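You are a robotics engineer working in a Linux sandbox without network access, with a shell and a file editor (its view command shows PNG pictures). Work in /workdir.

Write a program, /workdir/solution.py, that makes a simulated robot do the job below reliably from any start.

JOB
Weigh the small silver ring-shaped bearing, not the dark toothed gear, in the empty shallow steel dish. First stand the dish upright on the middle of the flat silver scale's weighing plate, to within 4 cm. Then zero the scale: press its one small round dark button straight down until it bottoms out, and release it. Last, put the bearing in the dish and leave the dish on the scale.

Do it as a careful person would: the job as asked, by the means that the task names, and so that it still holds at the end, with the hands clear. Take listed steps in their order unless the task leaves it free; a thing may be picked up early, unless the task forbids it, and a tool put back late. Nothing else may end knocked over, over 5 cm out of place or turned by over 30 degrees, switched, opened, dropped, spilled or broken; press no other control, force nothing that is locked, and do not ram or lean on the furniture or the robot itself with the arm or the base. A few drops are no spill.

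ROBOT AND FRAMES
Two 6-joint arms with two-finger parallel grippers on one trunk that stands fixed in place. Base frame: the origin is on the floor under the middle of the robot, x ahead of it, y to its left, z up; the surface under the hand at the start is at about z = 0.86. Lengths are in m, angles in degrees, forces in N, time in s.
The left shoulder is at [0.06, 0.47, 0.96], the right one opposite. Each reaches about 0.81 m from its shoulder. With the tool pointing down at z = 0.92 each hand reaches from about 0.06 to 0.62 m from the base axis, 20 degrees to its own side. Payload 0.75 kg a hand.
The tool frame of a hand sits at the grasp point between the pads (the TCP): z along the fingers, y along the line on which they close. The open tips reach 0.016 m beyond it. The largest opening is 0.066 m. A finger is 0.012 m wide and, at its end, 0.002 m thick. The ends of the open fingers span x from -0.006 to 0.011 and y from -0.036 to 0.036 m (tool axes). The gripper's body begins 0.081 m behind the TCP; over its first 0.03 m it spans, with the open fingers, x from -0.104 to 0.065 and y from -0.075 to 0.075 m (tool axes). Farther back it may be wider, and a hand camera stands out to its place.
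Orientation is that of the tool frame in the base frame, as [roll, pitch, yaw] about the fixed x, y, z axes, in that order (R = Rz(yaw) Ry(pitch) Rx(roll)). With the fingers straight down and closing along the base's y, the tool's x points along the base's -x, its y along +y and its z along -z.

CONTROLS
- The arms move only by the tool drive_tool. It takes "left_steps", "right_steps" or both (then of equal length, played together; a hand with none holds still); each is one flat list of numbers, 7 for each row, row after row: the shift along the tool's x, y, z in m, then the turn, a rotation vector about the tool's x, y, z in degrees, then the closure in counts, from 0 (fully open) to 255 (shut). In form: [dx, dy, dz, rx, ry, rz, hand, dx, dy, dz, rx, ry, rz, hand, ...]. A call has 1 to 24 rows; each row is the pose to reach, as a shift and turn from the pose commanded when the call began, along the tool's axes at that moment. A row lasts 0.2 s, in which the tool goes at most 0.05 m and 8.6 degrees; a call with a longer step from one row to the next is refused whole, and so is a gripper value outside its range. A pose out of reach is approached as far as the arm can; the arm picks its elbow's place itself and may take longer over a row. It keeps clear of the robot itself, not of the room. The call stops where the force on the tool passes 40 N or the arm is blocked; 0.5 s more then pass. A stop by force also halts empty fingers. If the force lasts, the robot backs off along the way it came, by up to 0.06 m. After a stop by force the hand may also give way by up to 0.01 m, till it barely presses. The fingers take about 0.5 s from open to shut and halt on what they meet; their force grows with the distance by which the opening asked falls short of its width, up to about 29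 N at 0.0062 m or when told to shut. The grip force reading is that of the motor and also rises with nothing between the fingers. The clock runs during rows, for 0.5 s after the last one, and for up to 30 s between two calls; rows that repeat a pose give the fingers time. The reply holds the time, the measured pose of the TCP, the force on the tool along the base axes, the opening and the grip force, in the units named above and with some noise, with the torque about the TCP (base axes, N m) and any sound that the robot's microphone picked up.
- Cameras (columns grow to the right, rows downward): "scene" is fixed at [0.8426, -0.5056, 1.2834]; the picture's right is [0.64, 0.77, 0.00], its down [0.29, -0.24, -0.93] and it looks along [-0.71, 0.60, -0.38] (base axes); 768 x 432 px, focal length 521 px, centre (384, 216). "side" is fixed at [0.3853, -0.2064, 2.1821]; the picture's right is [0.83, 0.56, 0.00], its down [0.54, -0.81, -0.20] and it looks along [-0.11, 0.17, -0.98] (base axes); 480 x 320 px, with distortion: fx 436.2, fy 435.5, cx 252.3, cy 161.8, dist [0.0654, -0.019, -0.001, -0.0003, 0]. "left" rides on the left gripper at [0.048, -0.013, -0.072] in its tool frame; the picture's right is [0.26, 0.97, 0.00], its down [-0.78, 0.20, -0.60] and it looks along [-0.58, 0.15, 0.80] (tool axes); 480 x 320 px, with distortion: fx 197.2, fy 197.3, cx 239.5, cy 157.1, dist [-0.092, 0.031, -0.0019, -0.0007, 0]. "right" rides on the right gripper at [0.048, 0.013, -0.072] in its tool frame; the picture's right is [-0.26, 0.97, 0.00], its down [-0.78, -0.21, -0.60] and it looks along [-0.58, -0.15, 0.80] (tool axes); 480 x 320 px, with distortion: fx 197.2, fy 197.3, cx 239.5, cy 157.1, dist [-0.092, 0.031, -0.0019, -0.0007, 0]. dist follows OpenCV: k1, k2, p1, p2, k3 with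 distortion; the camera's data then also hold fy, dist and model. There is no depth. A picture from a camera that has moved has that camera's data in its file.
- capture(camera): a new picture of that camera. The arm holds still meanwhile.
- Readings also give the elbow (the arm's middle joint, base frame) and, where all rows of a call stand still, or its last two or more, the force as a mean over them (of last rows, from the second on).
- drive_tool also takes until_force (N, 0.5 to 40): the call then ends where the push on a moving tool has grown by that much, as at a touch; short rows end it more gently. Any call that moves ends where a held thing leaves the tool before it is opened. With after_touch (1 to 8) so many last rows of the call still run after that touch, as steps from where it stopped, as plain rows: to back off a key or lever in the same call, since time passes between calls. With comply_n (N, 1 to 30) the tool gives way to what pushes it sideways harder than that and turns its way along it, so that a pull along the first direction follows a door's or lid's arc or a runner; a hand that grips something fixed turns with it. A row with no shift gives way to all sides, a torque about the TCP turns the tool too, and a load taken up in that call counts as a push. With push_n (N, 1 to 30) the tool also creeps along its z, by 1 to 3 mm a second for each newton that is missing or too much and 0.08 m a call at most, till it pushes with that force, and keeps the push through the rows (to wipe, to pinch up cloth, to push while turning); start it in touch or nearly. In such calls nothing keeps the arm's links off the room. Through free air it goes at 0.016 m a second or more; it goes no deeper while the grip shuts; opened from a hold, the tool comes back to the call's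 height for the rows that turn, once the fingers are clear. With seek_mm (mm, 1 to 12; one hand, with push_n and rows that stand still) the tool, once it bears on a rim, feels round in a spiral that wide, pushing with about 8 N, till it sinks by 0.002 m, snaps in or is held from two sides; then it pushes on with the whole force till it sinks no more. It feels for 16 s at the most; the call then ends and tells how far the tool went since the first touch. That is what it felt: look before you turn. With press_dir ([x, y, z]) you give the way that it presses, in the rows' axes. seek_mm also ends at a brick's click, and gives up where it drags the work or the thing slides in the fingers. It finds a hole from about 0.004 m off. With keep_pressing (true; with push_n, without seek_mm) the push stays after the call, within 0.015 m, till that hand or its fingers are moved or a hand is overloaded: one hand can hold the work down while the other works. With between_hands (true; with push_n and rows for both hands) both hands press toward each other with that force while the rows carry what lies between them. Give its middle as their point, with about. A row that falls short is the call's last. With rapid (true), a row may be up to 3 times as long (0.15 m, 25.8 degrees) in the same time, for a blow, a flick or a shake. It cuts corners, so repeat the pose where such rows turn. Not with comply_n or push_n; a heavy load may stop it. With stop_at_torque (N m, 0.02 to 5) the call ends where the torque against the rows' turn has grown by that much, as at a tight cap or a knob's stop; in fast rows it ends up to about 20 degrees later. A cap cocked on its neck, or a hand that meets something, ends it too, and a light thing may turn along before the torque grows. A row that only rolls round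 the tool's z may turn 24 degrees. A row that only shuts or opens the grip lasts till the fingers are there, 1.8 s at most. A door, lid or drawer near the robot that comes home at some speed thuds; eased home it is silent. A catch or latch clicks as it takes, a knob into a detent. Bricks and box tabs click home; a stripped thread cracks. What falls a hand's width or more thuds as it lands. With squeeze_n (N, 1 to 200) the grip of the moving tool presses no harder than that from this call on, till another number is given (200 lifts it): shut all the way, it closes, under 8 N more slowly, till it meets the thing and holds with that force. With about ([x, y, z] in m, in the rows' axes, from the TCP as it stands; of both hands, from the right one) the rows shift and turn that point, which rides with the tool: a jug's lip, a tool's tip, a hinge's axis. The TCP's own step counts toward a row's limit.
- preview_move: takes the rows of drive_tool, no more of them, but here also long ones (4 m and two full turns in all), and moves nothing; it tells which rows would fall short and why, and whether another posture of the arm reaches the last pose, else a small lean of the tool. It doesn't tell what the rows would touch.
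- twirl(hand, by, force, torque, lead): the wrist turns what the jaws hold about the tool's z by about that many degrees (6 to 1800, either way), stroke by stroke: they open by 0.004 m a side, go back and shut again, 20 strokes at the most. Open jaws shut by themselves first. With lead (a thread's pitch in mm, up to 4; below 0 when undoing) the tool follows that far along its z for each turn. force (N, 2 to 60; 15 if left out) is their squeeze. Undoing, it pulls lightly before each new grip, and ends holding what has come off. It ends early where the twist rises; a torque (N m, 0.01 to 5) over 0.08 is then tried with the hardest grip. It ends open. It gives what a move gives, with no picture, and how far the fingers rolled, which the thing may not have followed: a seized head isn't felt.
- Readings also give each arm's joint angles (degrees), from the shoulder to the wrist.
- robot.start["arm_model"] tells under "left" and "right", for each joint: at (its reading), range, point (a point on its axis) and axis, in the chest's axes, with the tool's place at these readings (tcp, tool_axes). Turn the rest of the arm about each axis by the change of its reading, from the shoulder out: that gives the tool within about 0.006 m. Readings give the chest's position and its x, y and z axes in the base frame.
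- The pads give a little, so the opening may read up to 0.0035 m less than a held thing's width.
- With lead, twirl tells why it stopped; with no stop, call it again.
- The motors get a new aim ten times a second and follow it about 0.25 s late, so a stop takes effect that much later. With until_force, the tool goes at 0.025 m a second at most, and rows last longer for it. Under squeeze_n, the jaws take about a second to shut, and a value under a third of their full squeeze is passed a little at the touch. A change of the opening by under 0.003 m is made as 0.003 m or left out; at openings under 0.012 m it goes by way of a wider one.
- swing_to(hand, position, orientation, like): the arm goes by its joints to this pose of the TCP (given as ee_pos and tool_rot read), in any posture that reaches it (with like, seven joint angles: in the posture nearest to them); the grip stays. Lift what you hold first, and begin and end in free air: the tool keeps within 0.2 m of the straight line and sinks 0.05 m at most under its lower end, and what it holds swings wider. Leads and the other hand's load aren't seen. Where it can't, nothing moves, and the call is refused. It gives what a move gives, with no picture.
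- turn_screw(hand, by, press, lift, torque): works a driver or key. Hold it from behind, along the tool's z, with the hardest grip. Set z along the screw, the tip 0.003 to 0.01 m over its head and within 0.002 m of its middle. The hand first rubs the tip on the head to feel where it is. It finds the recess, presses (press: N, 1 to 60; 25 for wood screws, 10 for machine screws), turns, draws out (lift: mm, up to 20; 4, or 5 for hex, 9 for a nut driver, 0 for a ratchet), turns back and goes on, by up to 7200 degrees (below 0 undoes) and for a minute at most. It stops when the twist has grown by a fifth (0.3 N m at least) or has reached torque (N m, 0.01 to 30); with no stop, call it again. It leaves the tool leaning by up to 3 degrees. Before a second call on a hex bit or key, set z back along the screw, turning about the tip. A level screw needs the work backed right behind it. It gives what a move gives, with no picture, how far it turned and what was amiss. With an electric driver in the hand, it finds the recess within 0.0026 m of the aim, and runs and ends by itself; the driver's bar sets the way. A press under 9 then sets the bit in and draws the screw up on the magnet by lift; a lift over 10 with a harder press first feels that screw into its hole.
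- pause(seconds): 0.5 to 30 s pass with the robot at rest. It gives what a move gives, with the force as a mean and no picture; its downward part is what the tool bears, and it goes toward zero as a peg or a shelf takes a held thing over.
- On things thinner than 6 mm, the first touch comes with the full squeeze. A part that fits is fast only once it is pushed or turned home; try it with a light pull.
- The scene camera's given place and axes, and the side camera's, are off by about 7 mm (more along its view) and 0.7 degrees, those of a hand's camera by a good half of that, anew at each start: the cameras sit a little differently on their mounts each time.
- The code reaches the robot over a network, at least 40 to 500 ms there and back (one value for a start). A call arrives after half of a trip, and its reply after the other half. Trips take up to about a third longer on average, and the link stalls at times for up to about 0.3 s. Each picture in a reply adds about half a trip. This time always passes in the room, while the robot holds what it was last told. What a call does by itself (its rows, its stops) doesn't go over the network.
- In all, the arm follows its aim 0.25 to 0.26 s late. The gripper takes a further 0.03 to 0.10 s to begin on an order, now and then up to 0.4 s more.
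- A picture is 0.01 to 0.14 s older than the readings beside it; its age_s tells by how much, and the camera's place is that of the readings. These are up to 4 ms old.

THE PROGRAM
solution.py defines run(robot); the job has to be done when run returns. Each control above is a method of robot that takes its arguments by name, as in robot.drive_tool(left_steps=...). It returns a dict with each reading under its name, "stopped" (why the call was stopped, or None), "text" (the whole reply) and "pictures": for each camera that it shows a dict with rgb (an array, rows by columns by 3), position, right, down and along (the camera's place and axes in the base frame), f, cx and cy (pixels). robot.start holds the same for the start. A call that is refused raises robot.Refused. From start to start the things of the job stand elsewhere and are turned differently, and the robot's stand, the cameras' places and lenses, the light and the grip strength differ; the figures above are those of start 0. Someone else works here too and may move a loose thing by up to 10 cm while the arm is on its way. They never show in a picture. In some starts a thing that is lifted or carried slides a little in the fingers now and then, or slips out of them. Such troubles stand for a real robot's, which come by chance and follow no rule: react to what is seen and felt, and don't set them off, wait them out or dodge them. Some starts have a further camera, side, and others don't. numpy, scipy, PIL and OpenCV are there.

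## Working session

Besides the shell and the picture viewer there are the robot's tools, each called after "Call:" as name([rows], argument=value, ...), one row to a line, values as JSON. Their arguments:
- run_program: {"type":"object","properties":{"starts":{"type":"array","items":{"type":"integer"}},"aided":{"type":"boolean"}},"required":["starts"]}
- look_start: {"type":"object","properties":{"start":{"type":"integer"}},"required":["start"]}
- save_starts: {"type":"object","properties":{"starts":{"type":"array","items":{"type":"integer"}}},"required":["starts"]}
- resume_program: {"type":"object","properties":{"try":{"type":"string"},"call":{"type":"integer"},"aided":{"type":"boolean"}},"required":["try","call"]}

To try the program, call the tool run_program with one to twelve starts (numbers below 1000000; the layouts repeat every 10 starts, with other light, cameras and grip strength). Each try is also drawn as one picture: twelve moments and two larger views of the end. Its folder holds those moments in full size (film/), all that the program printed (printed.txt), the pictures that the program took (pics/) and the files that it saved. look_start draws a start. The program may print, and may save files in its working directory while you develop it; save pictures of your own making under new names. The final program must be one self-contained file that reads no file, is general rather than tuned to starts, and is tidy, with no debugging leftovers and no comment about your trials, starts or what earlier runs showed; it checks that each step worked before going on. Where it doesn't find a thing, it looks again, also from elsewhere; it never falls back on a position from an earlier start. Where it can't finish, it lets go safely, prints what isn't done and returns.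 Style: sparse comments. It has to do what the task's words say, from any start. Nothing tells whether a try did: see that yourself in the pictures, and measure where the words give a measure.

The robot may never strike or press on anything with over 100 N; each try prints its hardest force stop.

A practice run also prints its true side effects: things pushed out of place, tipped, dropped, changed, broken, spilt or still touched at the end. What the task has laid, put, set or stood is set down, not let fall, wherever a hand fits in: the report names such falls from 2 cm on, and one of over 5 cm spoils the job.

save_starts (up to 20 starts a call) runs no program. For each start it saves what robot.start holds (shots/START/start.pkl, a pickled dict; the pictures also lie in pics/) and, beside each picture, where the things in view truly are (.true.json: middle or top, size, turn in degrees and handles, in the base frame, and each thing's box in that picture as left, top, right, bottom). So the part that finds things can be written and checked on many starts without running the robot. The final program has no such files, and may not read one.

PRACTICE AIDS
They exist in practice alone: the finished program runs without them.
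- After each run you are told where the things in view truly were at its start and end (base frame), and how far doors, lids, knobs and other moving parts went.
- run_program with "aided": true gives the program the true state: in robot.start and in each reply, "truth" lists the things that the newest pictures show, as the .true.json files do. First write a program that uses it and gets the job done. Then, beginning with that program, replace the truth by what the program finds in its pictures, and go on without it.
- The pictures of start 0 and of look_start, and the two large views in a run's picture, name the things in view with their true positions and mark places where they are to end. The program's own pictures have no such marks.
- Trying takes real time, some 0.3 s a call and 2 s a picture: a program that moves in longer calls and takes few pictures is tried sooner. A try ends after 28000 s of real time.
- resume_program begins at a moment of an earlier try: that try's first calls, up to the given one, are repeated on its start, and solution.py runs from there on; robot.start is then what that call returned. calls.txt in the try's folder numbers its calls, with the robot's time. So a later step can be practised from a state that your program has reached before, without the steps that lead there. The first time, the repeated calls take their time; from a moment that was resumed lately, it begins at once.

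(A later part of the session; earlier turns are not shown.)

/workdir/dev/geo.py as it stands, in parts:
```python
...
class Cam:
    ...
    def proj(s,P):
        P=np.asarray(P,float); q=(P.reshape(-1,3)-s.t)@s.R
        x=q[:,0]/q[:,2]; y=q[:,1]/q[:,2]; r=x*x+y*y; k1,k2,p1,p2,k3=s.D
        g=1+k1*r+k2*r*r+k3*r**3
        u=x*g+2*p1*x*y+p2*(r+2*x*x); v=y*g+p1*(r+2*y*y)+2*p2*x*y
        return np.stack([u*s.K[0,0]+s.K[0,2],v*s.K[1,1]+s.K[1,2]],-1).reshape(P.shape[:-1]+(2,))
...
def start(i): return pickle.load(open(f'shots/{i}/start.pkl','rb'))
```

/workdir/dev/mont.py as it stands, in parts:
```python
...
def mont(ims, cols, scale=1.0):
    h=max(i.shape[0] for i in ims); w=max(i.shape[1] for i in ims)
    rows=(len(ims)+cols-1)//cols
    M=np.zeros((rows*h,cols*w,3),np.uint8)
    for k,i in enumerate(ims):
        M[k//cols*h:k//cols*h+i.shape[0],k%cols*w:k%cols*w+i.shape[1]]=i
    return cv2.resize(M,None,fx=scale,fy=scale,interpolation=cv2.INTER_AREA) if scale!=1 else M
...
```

```bash
cd /workdir && cat > dev/fric.py <<'E'
import sys,re; sys.path.insert(0,'dev')
from geo import *
IDX=[0,1,3,4,5,6]
class Kin:
    def __init__(s,m,chest):
        s.at=np.radians(m['at'])[IDX]; s.pt=np.array(m['point'])[IDX]+chest; s.ax=np.array(m['axis'])[IDX]
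        s.ax/=np.linalg.norm(s.ax,axis=1)[:,None]
        s.tcp=np.array(m['tcp'])+chest; s.T=Ro.from_matrix(np.array(m['tool_axes']).T).as_matrix()
    def fk(s,q):
        R=np.eye(3); t=np.zeros(3); A=[];P=[]
        for a,p,d in zip(s.ax,s.pt,q-s.at):
            A.append(R@a); P.append(R@p+t); Q=Ro.from_rotvec(a*d).as_matrix()
            t=t+R@(p-Q@p); R=R@Q
        x=R@s.tcp+t; A=np.array(A)
        return x,R@s.T,np.vstack([np.cross(A,x-np.array(P)).T,A.T])
    def ik(s,p,R,q):
        for _ in range(30):
            x,Q,J=s.fk(q); e=np.r_[p-x,Ro.from_matrix(R@Q.T).as_rotvec()]
            q=q+np.linalg.solve(J.T@J+1e-6*np.eye(6),J.T@e)
            if abs(e).max()<1e-6: break
        return q
if __name__=='__main__':
  for run,i in [('004',1),('004',4),('004',5)]:
    s=start(i); L=[x for x in pickle.load(open(f'runs/{run}_start{i}/log.pkl','rb')) if not x[0].startswith('cap')]
    lines=[l for l in open(f'runs/{run}_start{i}/out.txt') if not l.startswith('{')]
    for h in ['left','right']:
        K=Kin(s['arm_model'][h],np.array(s['chest position']))
        pose=lambda o:(np.array(o[h+'_ee_pos']),Ro.from_euler('xyz',o[h+'_tool_rot'],degrees=True).as_matrix())
        pm,Rm=pose(s); pc,Rc=pm.copy(),Rm.copy(); qp=K.at
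        print('==',i,h)
        for (tag,hh,o),l in zip(L,lines):
            if hh!=h: continue
            if tag in('set','push','touch'): break
            v=[np.array(x.split(),float) for x in re.findall(r'\[([-\d. e]+)\]',l)]
            p,R=pose(o); tp=p-v[1]/1000; tR=Ro.from_rotvec(-v[2],degrees=True).as_matrix()@R
            pc=pc+Rc@(Rm.T@(tp-pm)); Rc=Rc@Rm.T@tR; pm,Rm=p,R
            q=np.radians(o[h+'_joint angles'])[IDX]; x,Q,J=K.fk(q)
            qm=K.ik(p,R,q); qc=K.ik(pc,Rc,q); tau=J.T@np.r_[o[h+'_wrist_force'],o[h+'_ft_torque']]
            np.set_printoptions(precision=2,formatter={'float':lambda x:'%6.2f'%x})
            if i==1 or h=='left' and i==4: print('%-7s'%tag,'dq',np.degrees(qm-qp),'lag',np.degrees(qc-qm),'tau',-tau,'fk %.1f'%(np.linalg.norm(x-p)*1000))
            qp=qm
E
python3 dev/fric.py
```

```text
== 1 left
survey  dq [  7.76  16.10 -12.31  -0.04  -4.54   7.96] lag [  0.06   0.34   0.00   0.10  -0.30  -0.12] tau [  0.45  -3.64  -7.62   0.07  -6.12   0.06] fk 0.3
survey  dq [-16.33 -28.69  32.42   0.25  -2.92 -16.68] lag [  0.07  -1.04   0.03  -0.08   0.31   0.05] tau [ -0.28   0.70   5.77  -0.06   4.22  -0.00] fk 0.5
over    dq [ -9.60  -4.58  18.94   0.20 -14.92  20.14] lag [  0.09  -1.20   0.43  -0.31  -0.16   0.41] tau [ -0.16   0.16   4.77  -0.02   3.06  -0.00] fk 0.4
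pre     dq [ -7.85 -28.94  36.82   7.76 -23.62  -9.99] lag [ -0.17  -0.60   0.34  -0.11  -0.32  -0.20] tau [ -0.12   0.51   5.11  -0.42   2.62   0.00] fk 0.2
pre     dq [ -0.59   0.03   0.26   0.51  -0.50  -0.80] lag [  0.15   0.05   0.10  -0.43  -0.08  -0.07] tau [ -0.16   0.53   3.65  -0.30   1.67   0.04] fk 0.1
pre     dq [ -2.80   8.76   4.47   2.83 -13.21  -6.82] lag [  0.58   1.22  -0.12  -1.25   0.14   1.21] tau [ -0.35   2.06   2.68  -0.30   0.24   0.04] fk 0.6
pre     dq [  0.44   1.34   0.02  -0.97   0.35   1.70] lag [  0.65   1.06  -0.37  -1.03   0.12   0.77] tau [  0.17   0.18  -2.07   0.17  -1.09  -0.04] fk 0.2
in      dq [  1.93   8.22   2.13   1.57 -10.89  -1.16] lag [  0.34   0.89   0.37  -0.84  -0.43   0.41] tau [  0.34   2.15   2.58   0.06   0.37   0.06] fk 0.2
in      dq [  0.01  -0.02   0.47   0.12  -0.45  -0.14] lag [  0.20   0.80   0.61  -0.61  -0.60   0.09] tau [  0.17   2.26   3.03  -0.01   0.55   0.08] fk 0.1
shut    dq [ -0.19   0.07   0.27   0.66  -0.46   0.46] lag [  0.39   0.71   0.36  -1.26  -0.17  -0.38] tau [  0.62   1.74   2.43  -0.51   0.69  -0.29] fk 0.3
lift    dq [  0.08  -3.10  -3.21  -2.01   9.24   0.25] lag [  0.61  -1.11  -0.86  -1.48  -0.14   1.26] tau [ -0.27  -3.88  -3.54   0.05  -0.13  -0.10] fk 0.8
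lift    dq [  0.21  -1.79  -1.34  -0.94   0.20   2.10] lag [  0.51  -1.08  -0.76  -0.95  -0.37   0.90] tau [  0.00  -4.04  -3.85   0.44  -0.25   0.06] fk 0.6
carry   dq [ 26.82  52.87 -76.01 -10.96  19.88  33.07] lag [  0.33   0.51  -1.20  -0.57   0.01   0.16] tau [  0.63  -5.39  -9.47  -0.01  -6.12  -0.02] fk 0.7
carry   dq [  0.12   1.34  -0.15   0.41  -0.09  -0.00] lag [  0.24   0.10  -0.32   0.11  -0.69  -0.11] tau [  0.57  -4.64  -8.98   0.22  -6.22   0.06] fk 0.2
== 1 right
park    dq [ -8.41 -26.42  23.17   0.24   2.51  -8.07] lag [ -0.04  -0.51   0.45  -0.22   0.13  -0.28] tau [ -0.35   0.37   4.43  -0.28   2.89  -0.06] fk 0.6
both    dq [ 11.55  34.25 -32.94  -0.52  -1.36  10.86] lag [  0.07   0.61  -0.33   0.10  -0.09   0.29] tau [  0.39  -2.30  -5.77   0.08  -3.32   0.08] fk 0.4
btn0.12 dq [  1.09  -8.12  28.82   0.24 -19.29   1.73] lag [  0.21  -1.17   0.52   0.17  -0.46   0.18] tau [  0.43   0.47   5.19   0.34   3.10   0.04] fk 0.2
btn0.12 dq [  0.30  -1.91   0.95   0.04  -0.48   0.29] lag [  0.00  -1.08   0.39   0.19  -0.28  -0.23] tau [  0.11   0.56   5.27   0.13   3.10   0.05] fk 0.2
btn0.05 dq [ -0.01   1.94   8.87   0.00 -12.52  -0.53] lag [ -0.16   0.90   0.26   0.24  -0.26  -0.15] tau [ -0.31   2.09   2.11  -0.08   0.07   0.02] fk 0.4
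btn0.05 dq [ -0.25   2.19   0.04   0.23  -0.12  -0.02] lag [ -0.09   0.62   0.13   0.03  -0.11  -0.01] tau [ -0.48   0.63  -0.96  -0.17  -1.10   0.04] fk 0.4
shut    dq [  0.01   0.06  -0.04  -0.06   0.06   0.03] lag [ -0.10   0.56   0.17   0.10  -0.17  -0.04] tau [ -0.15   1.51   0.60  -0.16  -0.57  -0.02] fk 0.3
== 4 left
survey  dq [  7.39  15.38 -18.29   0.05   1.97   7.59] lag [  0.16   0.57  -0.23  -0.12  -0.07  -0.07] tau [  0.13  -3.50  -7.05  -0.03  -5.38   0.05] fk 0.6
survey  dq [-15.69 -28.07  31.27  -0.11  -2.28 -15.93] lag [ -0.26  -1.26   0.73  -0.20   0.13  -0.50] tau [ -0.32   0.57   5.19  -0.13   3.97  -0.05] fk 0.6
over    dq [ -4.96   8.38   0.79   0.18 -10.30  28.04] lag [ -0.06   0.75  -0.28  -0.35  -0.38   0.33] tau [ -0.52  -0.75  -3.78  -0.09  -2.90   0.04] fk 0.7
pre     dq [ -1.27 -25.19  43.31   3.35 -33.52  -1.73] lag [  0.49  -0.95   0.50  -0.57  -0.35   0.65] tau [ -0.22   0.27   4.48  -0.33   2.36  -0.04] fk 0.7
pre     dq [  0.29  -1.94   0.70  -0.19   0.09  -0.06] lag [  0.68  -0.86   0.40  -0.49  -0.07   0.84] tau [  0.70   0.17   4.72   0.09   3.13  -0.05] fk 0.5
pre     dq [ -2.40   6.16   3.80   1.79 -10.94  -4.18] lag [ -0.07   1.03   0.05  -0.35  -0.04   0.29] tau [ -0.29   1.92   2.24  -0.12   0.25   0.02] fk 0.2
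pre     dq [ -0.83   2.24  -0.05   0.42  -0.04  -0.85] lag [  0.09   0.66  -0.26  -0.60   0.04   0.59] tau [  0.13   0.11  -2.79   0.07  -1.74  -0.02] fk 0.9
in      dq [  0.67   7.17   0.59   0.09  -8.60   0.10] lag [  0.18   0.55   0.59  -0.39  -0.39   0.40] tau [  0.09   2.43   2.58   0.02   0.40   0.04] fk 0.2
in      dq [  0.15   0.02   1.11   0.37  -0.67  -0.54] lag [  0.17   0.41   0.38  -0.37  -0.26   0.59] tau [  0.03   1.02   2.33   0.02   0.71   0.04] fk 0.2
shut    dq [ -0.07  -0.07  -0.19   0.21  -0.33   0.61] lag [  0.22   0.49   0.55  -0.53   0.09  -0.07] tau [  0.14   2.03   2.11  -0.13   0.63  -0.02] fk 0.6
lift    dq [  0.17  -2.28  -2.70  -1.12   8.51  -0.03] lag [  0.17  -1.22  -0.94  -0.48   0.13   0.73] tau [  0.31  -4.66  -3.62   0.18  -0.22  -0.08] fk 0.2
lift    dq [ -0.03  -1.56  -1.81  -0.14   0.27   0.80] lag [  0.13  -1.36  -0.56  -0.45  -0.19   0.84] tau [ -0.17  -4.92  -3.92   0.02  -0.47  -0.03] fk 0.9
carry   dq [ 12.57  47.50 -76.97  -5.63  27.58  15.59] lag [ -0.06   0.05  -0.51  -0.07  -0.21   0.55] tau [  0.20  -6.69  -9.72  -0.05  -6.93   0.03] fk 0.4
carry   dq [  0.03   0.48   1.50   0.59  -1.28   0.37] lag [ -0.05   0.22  -0.19  -0.03  -0.12   0.35] tau [  0.31  -1.95  -3.88   0.19  -3.06   0.04] fk 0.6
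== 4 right
== 5 left
== 5 right
```

```bash
cd /workdir && cat >> dev/geo.py <<'E'
def caps(run):
    L=pickle.load(open(run+'/log.pkl','rb'))
    return [(t[4:],c,o) for t,c,o in L if t.startswith('cap:')]
def top(C,z,x0,x1,y0,y1,res):
    xs=np.arange(x1,x0,-res); ys=np.arange(y1,y0,-res)
    P=np.stack(list(np.meshgrid(xs,ys,indexing='ij'))+[np.full((len(xs),len(ys)),z)],-1)
    uv=C.proj(P).astype(np.float32)
    return cv2.remap(C.rgb,uv[...,0],uv[...,1],cv2.INTER_CUBIC)
E
python3 - <<'E'
import sys; sys.path.insert(0,'dev')
from geo import *; from mont import mont
ims=[]
for run,tag in [('004_start1','lscale'),('004_start3','both'),('004_start4','btn0.12'),('004_start5','lscale'),('004_start9','btn0.05'),('004_start2','btnafter')]:
    for t,c,o in caps('runs/'+run):
        if t==tag:
            T={t['name']:t for t in o['truth']}; sc=T['parts scale']['centre']
            im=top(Cam(o['pictures'][c]),0.878,sc[0]-0.14,sc[0]+0.13,sc[1]-0.12,sc[1]+0.12,0.0005)
            ims.append(im[:,:,::-1])
cv2.imwrite('dev/v.png',mont(ims,3))
E
```

```text
(no output)
```

View /workdir/dev/v.png

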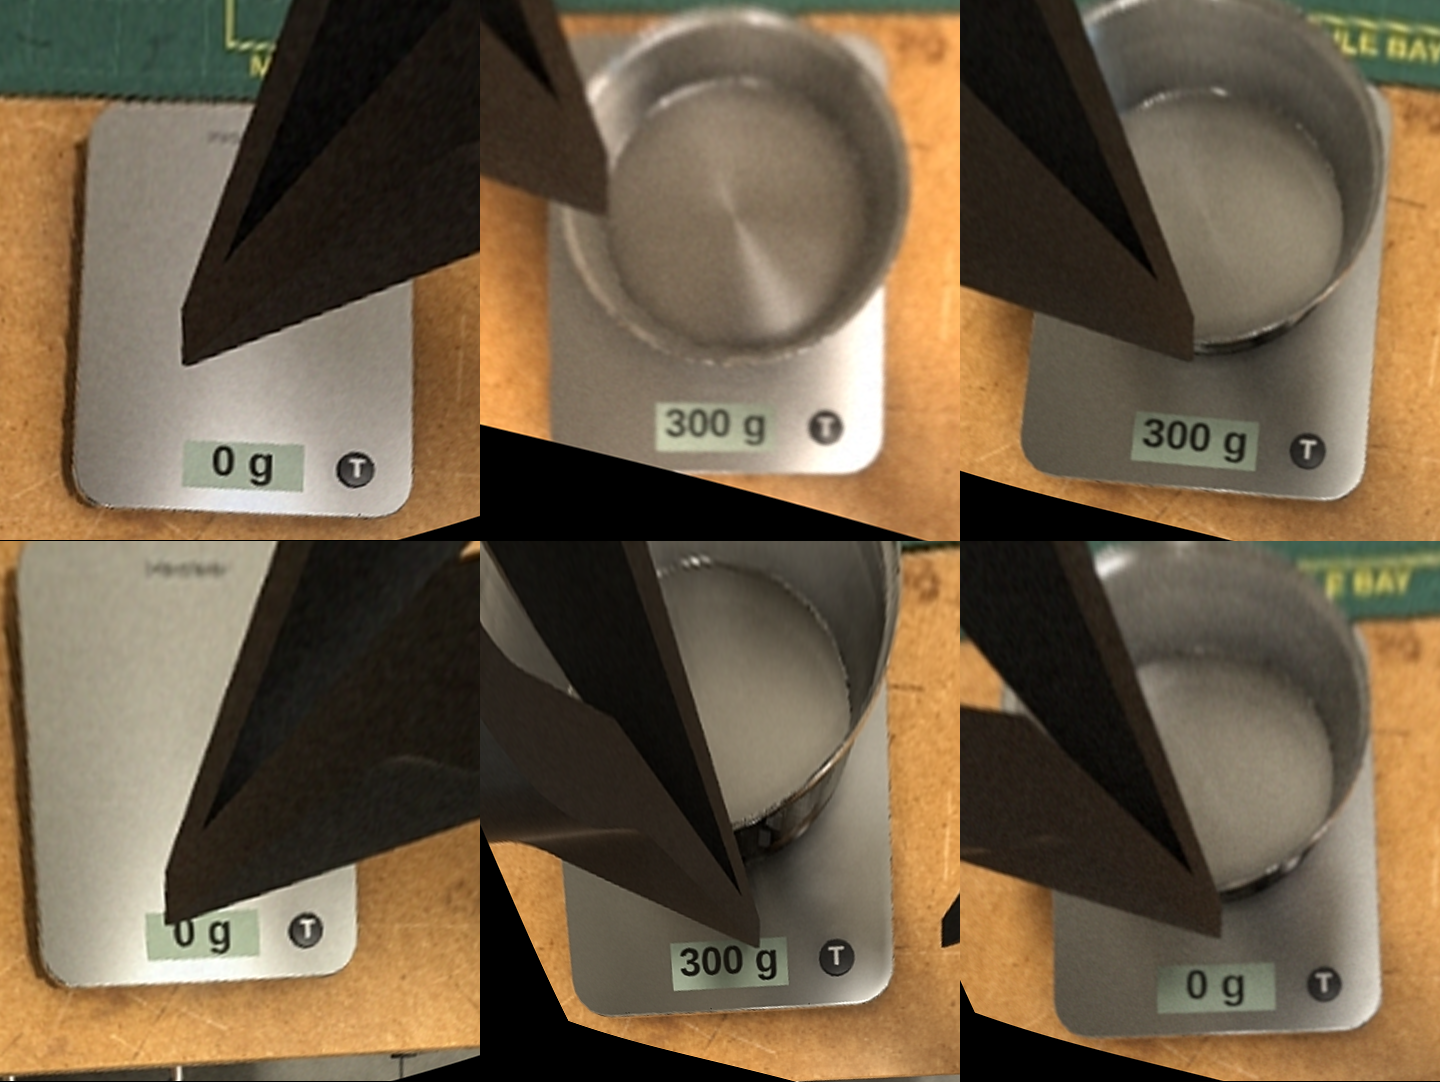

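```bash
cd /workdir && python3 - <<'E'
import sys; sys.path.insert(0,'dev')
from geo import *; from mont import mont
out=[]
for h in ['right','left']:
    A=np.array([start(i)['pictures'][h]['rgb'].max(2) for i in range(20)],float)
    m=np.median(np.clip(A,0,140),0)*1.8
    im=cv2.cvtColor(cv2.resize(m.astype(np.uint8),None,fx=2,fy=2,interpolation=cv2.INTER_CUBIC),cv2.COLOR_GRAY2BGR)
    s=start(0); C=Cam(s['pictures'][h]); R=Ro.from_euler('xyz',s[h+'_tool_rot'],degrees=True).as_matrix(); p=np.array(s[h+'_ee_pos'])
    for sy in (-1,1):
        for x in (-0.006,0.006):
            uv=C.proj(p+R@[x,sy*0.033,0.016]); cv2.circle(im,tuple(int(v) for v in uv*2+0.5),3,(0,0,255),-1); print(h,sy,x,uv)
    for x in range(0,480,40): cv2.putText(im,str(x),(x*2,12),0,0.4,(0,200,255)); cv2.line(im,(x*2,0),(x*2,640),(0,120,120))
    for y in range(0,320,40): cv2.putText(im,str(y),(0,y*2),0,0.4,(0,200,255)); cv2.line(im,(0,y*2),(960,y*2),(0,120,120))
    out.append(im)
cv2.imwrite('dev/v.png',np.hstack(out))
E
```

```text
right -1 -0.006 [186.8338 154.4358]
right -1 0.006 [177.5076 136.3749]
right 1 -0.006 [307.7289 127.2883]
right 1 0.006 [306.1291 105.4175]
left -1 -0.006 [174.151  127.7618]
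left -1 0.006 [175.9094 105.9829]
left 1 -0.006 [294.424  154.6328]
left 1 0.006 [303.7952 136.6813]
```

View /workdir/dev/v.png

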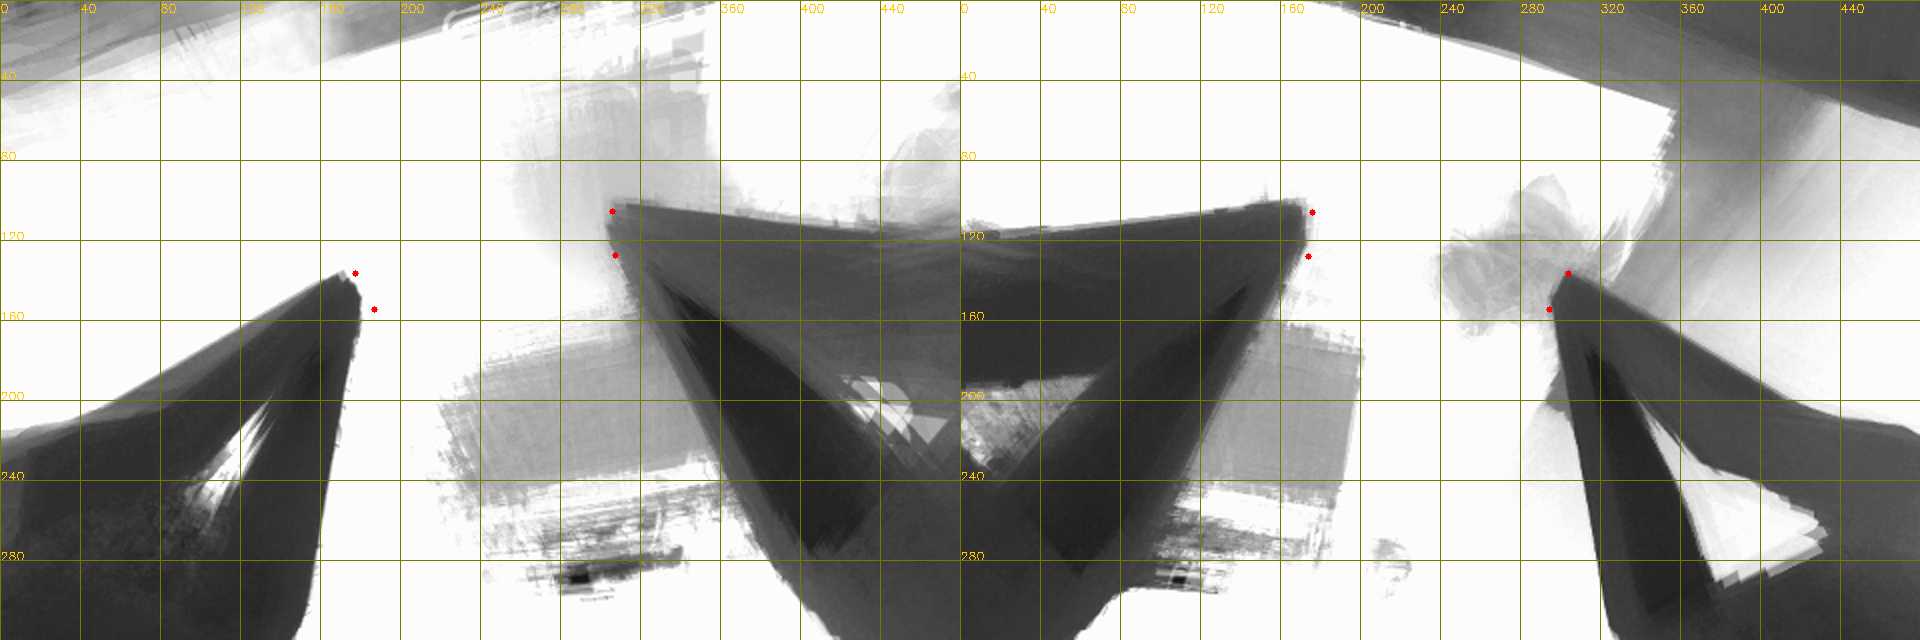

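```bash
cd /workdir && cat > dev/core.py <<'E'
import cv2
import numpy as np
from scipy.optimize import least_squares
from scipy.spatial.transform import Rotation

UP = np.array([0.0, 0.0, 1.0])
LIGHT, WARM, GREEN = np.eye(3)


def turn(vector):
    return Rotation.from_rotvec(vector).as_matrix()


def sample(image, uv):
    flat = np.asarray(uv, np.float32).reshape(-1, 2)
    count = len(flat)
    flat = np.vstack([flat, np.zeros((-count % 1000, 2), np.float32)]).reshape(-1, 1000, 2)
    out = cv2.remap(image, flat, None, cv2.INTER_LINEAR)
    return out.reshape((-1,) + image.shape[2:])[:count].reshape(np.shape(uv)[:-1] + image.shape[2:])


class View:
    def __init__(self, picture):
        self.rgb = picture["rgb"]
        self.pos = np.array(picture["position"], float)
        self.rot = Rotation.from_matrix(np.array([picture[k] for k in ("right", "down", "along")]).T).as_matrix()
        self.focal = np.array([picture["f"], picture.get("fy", picture["f"])])
        self.centre = np.array([picture["cx"], picture["cy"]])
        self.dist = np.array(picture.get("dist", np.zeros(5)), float)
        r, g, b = cv2.split(self.rgb.astype(np.float32))
        self.tones = cv2.GaussianBlur(cv2.merge([(r + g + b) / 3, r - b, g - (r + b) / 2]), (0, 0), 0.6)
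        self.free = np.zeros(r.shape, np.float32)
        self.free[2:-2, 2:-2] = 1

    def project(self, points):
        q = (points - self.pos) @ self.rot
        x, y = np.moveaxis(np.clip(q[..., :2] / np.maximum(q[..., 2:], 1e-6), -3, 3), -1, 0)
        k1, k2, p1, p2, k3 = self.dist
        s = np.minimum(x * x + y * y, 3.0)
        gain = 1 + s * (k1 + s * (k2 + s * k3))
        u = x * gain + 2 * p1 * x * y + p2 * (s + 2 * x * x)
        v = y * gain + 2 * p2 * x * y + p1 * (s + 2 * y * y)
        return np.stack([u, v], -1) * self.focal + self.centre

    def steps(self, uv, normal, weights, either, reach):
        offsets = np.arange(-reach - 1.5, reach + 1.6, 0.5)
        line = uv[:, None] + normal[:, None] * offsets[:, None]
        side = normal[:, None, ::-1] * [1, -1]
        tones = (sample(self.tones, line) + sample(self.tones, line + side) + sample(self.tones, line - side)) / 3
        slope = tones[:, 4:] - tones[:, :-4]
        response = np.einsum("nkc,nc->nk", slope, weights) + either[:, None] * np.abs(slope[..., 0])
        seen = sample(self.free, line) > 0.99
        response *= seen[:, 4:] & seen[:, :-4]
        offsets = offsets[2:-2]
        peak = (response[:, 1:-1] > response[:, :-2]) & (response[:, 1:-1] >= response[:, 2:])
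        best = 1 + np.argmax(peak * response[:, 1:-1] * np.exp(-0.5 * (offsets[1:-1] / reach) ** 2), 1)
        a, b, c = (response[np.arange(len(uv)), best + k] for k in (-1, 0, 1))
        shift = offsets[best] + 0.25 * np.clip((a - c) / np.minimum(a - 2 * b + c, -1e-6), -1, 1)
        strength = np.where((b > a) & (b >= c) & (a != 0) & (c != 0), b, 0)
        return shift, strength, seen[:, len(offsets) // 2 + 2]


class Shape:
    def __init__(self, *curves):
        parts = []
        for index, (points, weights, either) in enumerate(curves):
            n = len(points) - 1
            parts.append(((points[1:] + points[:-1]) / 2, np.diff(points, axis=0), np.tile(weights, (n, 1)),
                          np.full(n, float(either)), np.full(n, index)))
        self.points, self.tangents, self.weights, self.either, self.curve = map(np.concatenate, zip(*parts))


def path(corners, step):
    corners = np.array(corners, float)
    legs = [np.linspace(a, b, max(2, int(np.linalg.norm(b - a) / step) + 1))[:-1] for a, b in zip(corners, corners[1:])]
    return np.vstack(legs + [corners[-1:]])


def arc(centre, radius, count, start=0, end=360):
    a = np.radians(np.linspace(start, end, count + 1))
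    return np.array(centre) + radius * np.c_[np.cos(a), np.sin(a), 0 * a]


def fit(view, shape, pos, rot, spread, reaches, floor=6.0):
    spread = np.array(spread, float)
    x = np.zeros(6)

    def pixels(x, points=shape.points):
        return view.project(points @ (turn(x[3:] * spread[3:]) @ rot).T + pos + x[:3] * spread[:3])

    for reach in reaches:
        uv = pixels(x)
        along = pixels(x, shape.points + 0.01 * shape.tangents) - uv
        normal = along[:, ::-1] * [-1, 1] / (np.linalg.norm(along, axis=1, keepdims=True) + 1e-12)
        shift, strength, seen = view.steps(uv, normal, shape.weights, shape.either, reach)
        found = seen & (strength > floor)
        target = uv + normal * shift[:, None]
        weight = found * np.minimum(1, strength / (3 * floor))
        for _ in range(4):
            uv = pixels(x)
            miss = np.sum((target - uv) * normal, 1)
            jac = np.stack([np.sum((pixels(x + 1e-3 * e) - uv) * normal, 1) * 1e3 for e in np.eye(6)], 1)
            w = weight / (1 + (miss / (0.3 * reach)) ** 2) ** 2 / (0.6 * reach) ** 2
            x = x + np.linalg.solve(jac.T @ (jac * w[:, None]) + np.eye(6), jac.T @ (w * miss) - x)
    good = found & (np.abs(miss) < 1.2)
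    return dict(pos=pos + x[:3] * spread[:3], rot=turn(x[3:] * spread[3:]) @ rot, good=good, seen=seen, target=target, normal=normal, miss=miss, uv=uv, strength=strength)
E
cat > dev/fing.py <<'E'
import sys; sys.path.insert(0,'dev')
from geo import start,Ro,np,cv2; from core import *; from mont import mont
def model(P,half=0.033):
    xa,ya,xb,yb,kx,ky,jx,jy=P; cs=[]
    for s in (-1,1):
        A=np.array([xa,s*(half+ya),0.016]); B=np.array([xb,s*(half+yb),0.016]); A2=np.array([xa,s*(half+yb),0.016])
        top=path([A+0.03*np.array([kx,s*ky,-1]),A+0.002*np.array([kx,s*ky,-1])],0.002)
        tip=path([A2+[-0.001,0,0],B+[0.001,0,0]],0.0006)
        inn=path([B+0.002*np.array([jx,s*jy,-1]),B+0.03*np.array([jx,s*jy,-1])],0.002)
        for c in (top,tip,inn): cs.append((c if s>0 else c[::-1],LIGHT,0))
    return Shape(*cs)
D=[]
for i in range(20):
    s=start(i)
    for h in ['right','left']:
        D.append((i,h,View(s['pictures'][h]),np.array(s[h+'_ee_pos']),Ro.from_euler('xyz',s[h+'_tool_rot'],degrees=True).as_matrix()))
P=np.array([0.0078,0.002,-0.001,0.0003,0.25,0.35,-0.2,0.0])
for it in range(5):
    S=model(P); F=[fit(v,S,p,R,[.004,.004,.004,1e-4,1e-4,1e-4],[14,8,5,3,2,2]) for i,h,v,p,R in D]
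    def res(z):
        S=model(z[:8]); out=[]
        for k,((i,h,v,p,R),f) in enumerate(zip(D,F)):
            d=z[8+3*k:11+3*k]
            m=np.sum((f['target']-v.project((S.points+d)@R.T+p))*f['normal'],1)*(f['strength']>15)
            out+=[m,d/0.002]
        return np.concatenate(out)
    z0=np.r_[P,np.concatenate([R.T@(f['pos']-p) for (i,h,v,p,R),f in zip(D,F)])]
    n0=len(model(P).points)
    import core; 
    r=least_squares(res,z0,loss='soft_l1',f_scale=0.7,x_scale=np.r_[[.001]*4,[.1]*4,[.001]*120],max_nfev=6) if True else None
    P=r.x[:8]; print(P, np.mean([f['good'].mean() for f in F]))
d=r.x[8:].reshape(20,2,3)*1000
print(d.mean(0),d.std(0)); print(d.reshape(20,6).round(1)); print(np.array([f['good'].mean() for f in F]).reshape(20,2).T.round(2))
E
sed -i 's/int(np.linalg.norm(b - a) \/ step) + 1/int(np.linalg.norm(b - a) \/ step) + 1/' dev/core.py
python3 - <<'E'
import re
s=open('/workdir/dev/fing.py').read()
s=s.replace("top=path([A+0.03*np.array([kx,s*ky,-1]),A+0.002*np.array([kx,s*ky,-1])],0.002)","top=np.linspace(A+0.03*np.array([kx,s*ky,-1]),A+0.002*np.array([kx,s*ky,-1]),15)")
s=s.replace("tip=path([A2+[-0.001,0,0],B+[0.001,0,0]],0.0006)","tip=np.linspace(A2+[-0.001,0,0],B+[0.001,0,0],9)")
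s=s.replace("inn=path([B+0.002*np.array([jx,s*jy,-1]),B+0.03*np.array([jx,s*jy,-1])],0.002)","inn=np.linspace(B+0.002*np.array([jx,s*jy,-1]),B+0.03*np.array([jx,s*jy,-1]),15)")
open('/workdir/dev/fing.py','w').write(s)
E
time python3 dev/fing.py
```

```text
[ 0.0081  0.0025 -0.0017  0.0002  0.2082  0.4184 -0.3265  0.0731] 0.8399305555555555
[ 0.008   0.0027 -0.0015 -0.0002  0.2099  0.4058 -0.3514  0.0939] 0.9208333333333332
[ 0.0081  0.0026 -0.0013 -0.0003  0.2084  0.4103 -0.3564  0.0968] 0.9350694444444445
[ 0.0081  0.0025 -0.0014 -0.0003  0.2093  0.4072 -0.3539  0.0956] 0.9274305555555555
[ 0.0081  0.0026 -0.0013 -0.0003  0.2085  0.41   -0.3565  0.0967] 0.935763888888889
[[ 0.349  -0.2113 -0.5092]
 [-0.3523 -1.2054  0.0341]] [[3.3806 2.4112 3.07  ]
 [2.1633 2.373  2.6172]]
[[ 3.4  0.8 -3.2 -2.1 -4.6 -0. ]
 [ 6.5 -0.5 -0.4 -1.1 -1.3 -0.3]
 [ 2.5 -0.7  2.   3.1 -2.1  0.4]
 [ 3.1  0.1 -0.4 -0.5 -6.7  2.7]
 [ 3.3 -0.  -3.  -1.7  0.8 -2.1]
 [ 3.9 -2.2  6.   0.8  0.8  2.9]
 [-0.4  2.2 -5.1 -1.2 -0.9  2.5]
 [ 2.5  0.5 -5.2 -0.5  0.3  0.6]
 [ 1.3 -4.9 -3.6 -0.8 -1.9 -4. ]
 [-4.9 -4.7  0.2  0.1 -1.9 -0.2]
 [-4.  -1.6  2.7 -5.2  2.  -1.1]
 [-3.2 -0.2 -3.1  0.3 -2.1 -0.7]
 [-4.7  2.1  5.5 -2.5 -1.3  3.4]
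 [ 1.6  2.4 -4.   1.3 -2.8 -3.8]
 [ 0.6 -0.1  1.1 -0.2 -2.7 -1.5]
 [ 4.   6.2  1.   5.  -1.1 -6. ]
 [ 0.4  0.2 -1.4 -1.9 -3.9  3. ]
 [-0.7  0.1  0.4  1.1  3.2  3.3]
 [-4.3 -2.3  0.4 -2.7  2.8  2.7]
 [-4.  -1.6  0.   1.7 -0.8 -1.1]]
[[0.88 0.69 0.79 1.   1.   0.97 1.   1.   1.   1.   0.93 0.99 1.   1.   1.   0.99 1.   0.9  0.67 1.  ]
 [0.99 0.99 0.35 1.   1.   0.81 1.   0.96 0.99 0.99 0.99 1.   0.88 0.97 1.   1.   0.96 0.99 0.89 0.9 ]]
real	0m13.598s
user	0m15.689s
sys	0m0.304s
```

```bash
cd /workdir && cat > dev/prof.py <<'E'
import sys; sys.path.insert(0,'dev')
from geo import start,Ro,np,cv2,caps; from core import *; from mont import mont
B=Shape((arc([0,0,0],0.0086,24),-LIGHT,0),(arc([0,0,0],0.0116,32),LIGHT,0))
ims=[]; prof=[]
for i in [1,2,3,4,5,9]:
    for t,c,o in caps(f'runs/004_start{i}'):
        if t in('brg0.04',):
            T={t['name']:t for t in o['truth']}; v=View(o['pictures'][c]); p=np.array(T['flanged bearing']['centre']); p[2]=0.869
            best=None
            for dx in np.arange(-0.012,0.013,0.003):
                for dy in np.arange(-0.012,0.013,0.003):
                    f=fit(v,B,p+[dx,dy,0],np.eye(3),[.01,.01,.0001,1e-4,1e-4,1e-4],[4,3,2])
                    sc=np.minimum(f['strength'],40).mean()*f['good'].mean()
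                    if best is None or sc>best[0]: best=(sc,f)
            f=best[1]; g=np.arange(-0.024,0.024,0.0002); P=np.stack(list(np.meshgrid(-g,-g,indexing='ij'))+[np.zeros((240,240))],-1)+f['pos']
            ims.append(sample(v.rgb,v.project(P))[:,:,::-1])
            r=np.arange(0,0.018,0.0005); prof.append([sample(v.tones,v.project(arc(f['pos'],x,60)))[:,0].mean() for x in r])
            print(i,(f['pos']-p)*1000,best[0])
np.set_printoptions(precision=0,linewidth=250)
print(r*1e4); print(np.array(prof))
A=mont(ims,6); ims=[]
for i,tag in [(1,'dishover'),(3,'dishover'),(4,'dishpre1'),(5,'dishpre1'),(9,'dishpre2'),(2,'dishpre2'),(1,'both'),(2,'both'),(4,'brgcarry'),(5,'dishout'),(9,'both'),(3,'final')]:
    for t,c,o in caps(f'runs/004_start{i}'):
        if t==tag:
            T={t['name']:t for t in o['truth']}; v=View(o['pictures'][c]); p=np.array(T['steel parts dish']['centre'])+[0,0,0.021]
            g=np.arange(-0.12,0.12,0.001); P=np.stack(list(np.meshgrid(-g,-g,indexing='ij'))+[np.zeros((240,240))],-1)+p
            ims.append(sample(v.rgb,v.project(P))[:,:,::-1])
cv2.imwrite('dev/v.png',np.vstack([A,mont(ims,6)]))
E
python3 dev/prof.py
```

```text
1 [-9.1661 -3.7001  0.0022] 19.597991704940796
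2 [-5.2793 -3.5233 -0.0012] 39.64851869855608
3 [-2.6645  1.5504  0.0045] 32.76101425715855
4 [-6.0039 -0.1671  0.0024] 20.625
5 [ -3.0009 -10.2946  -0.0057] 40.0
9 [ 5.8624 -4.8814  0.0055] 40.0
[  0.   5.  10.  15.  20.  25.  30.  35.  40.  45.  50.  55.  60.  65.  70.  75.  80.  85.  90.  95. 100. 105. 110. 115. 120. 125. 130. 135. 140. 145. 150. 155. 160. 165. 170. 175.]
[[ 30.  30.  30.  30.  30.  30.  31.  33.  35.  38.  43.  52.  65.  80.  92.  99. 100.  93.  78.  61.  46.  37.  38.  50.  68.  88. 103. 113. 115. 113. 108. 104. 101.  97.  93.  90.]
 [ 37.  38.  39.  39.  40.  41.  43.  45.  46.  47.  50.  59.  76.  95. 107. 110. 103.  84.  61.  41.  34.  37.  52.  77. 100. 111. 114. 112. 107. 102. 100.  99.  97.  94.  92.  91.]
 [ 33.  33.  33.  33.  33.  33.  34.  36.  37.  40.  44.  52.  65.  79.  90.  94.  91.  80.  63.  46.  34.  30.  35.  50.  68.  83.  95. 102. 103. 100.  94.  90.  87.  84.  82.  81.]
 [ 45.  46.  46.  45.  45.  45.  46.  48.  49.  51.  54.  61.  74.  90. 103. 110. 109.  95.  75.  56.  43.  36.  38.  52.  73.  91. 104. 110. 112. 111. 107. 102.  99.  97.  94.  91.]
 [ 21.  20.  20.  20.  21.  23.  26.  29.  32.  34.  40.  54.  73.  89.  97.  96.  84.  63.  42.  31.  30.  40.  61.  84.  98. 105. 105. 100.  93.  90.  89.  89.  88.  87.  87.  89.]
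 [ 28.  28.  28.  28.  29.  30.  31.  32.  34.  37.  39.  44.  59.  78.  92.  98.  98.  85.  62.  40.  30.  28.  30.  45.  72.  93. 106. 116. 119. 113. 109. 108. 107. 103.  98.  95.]]
```

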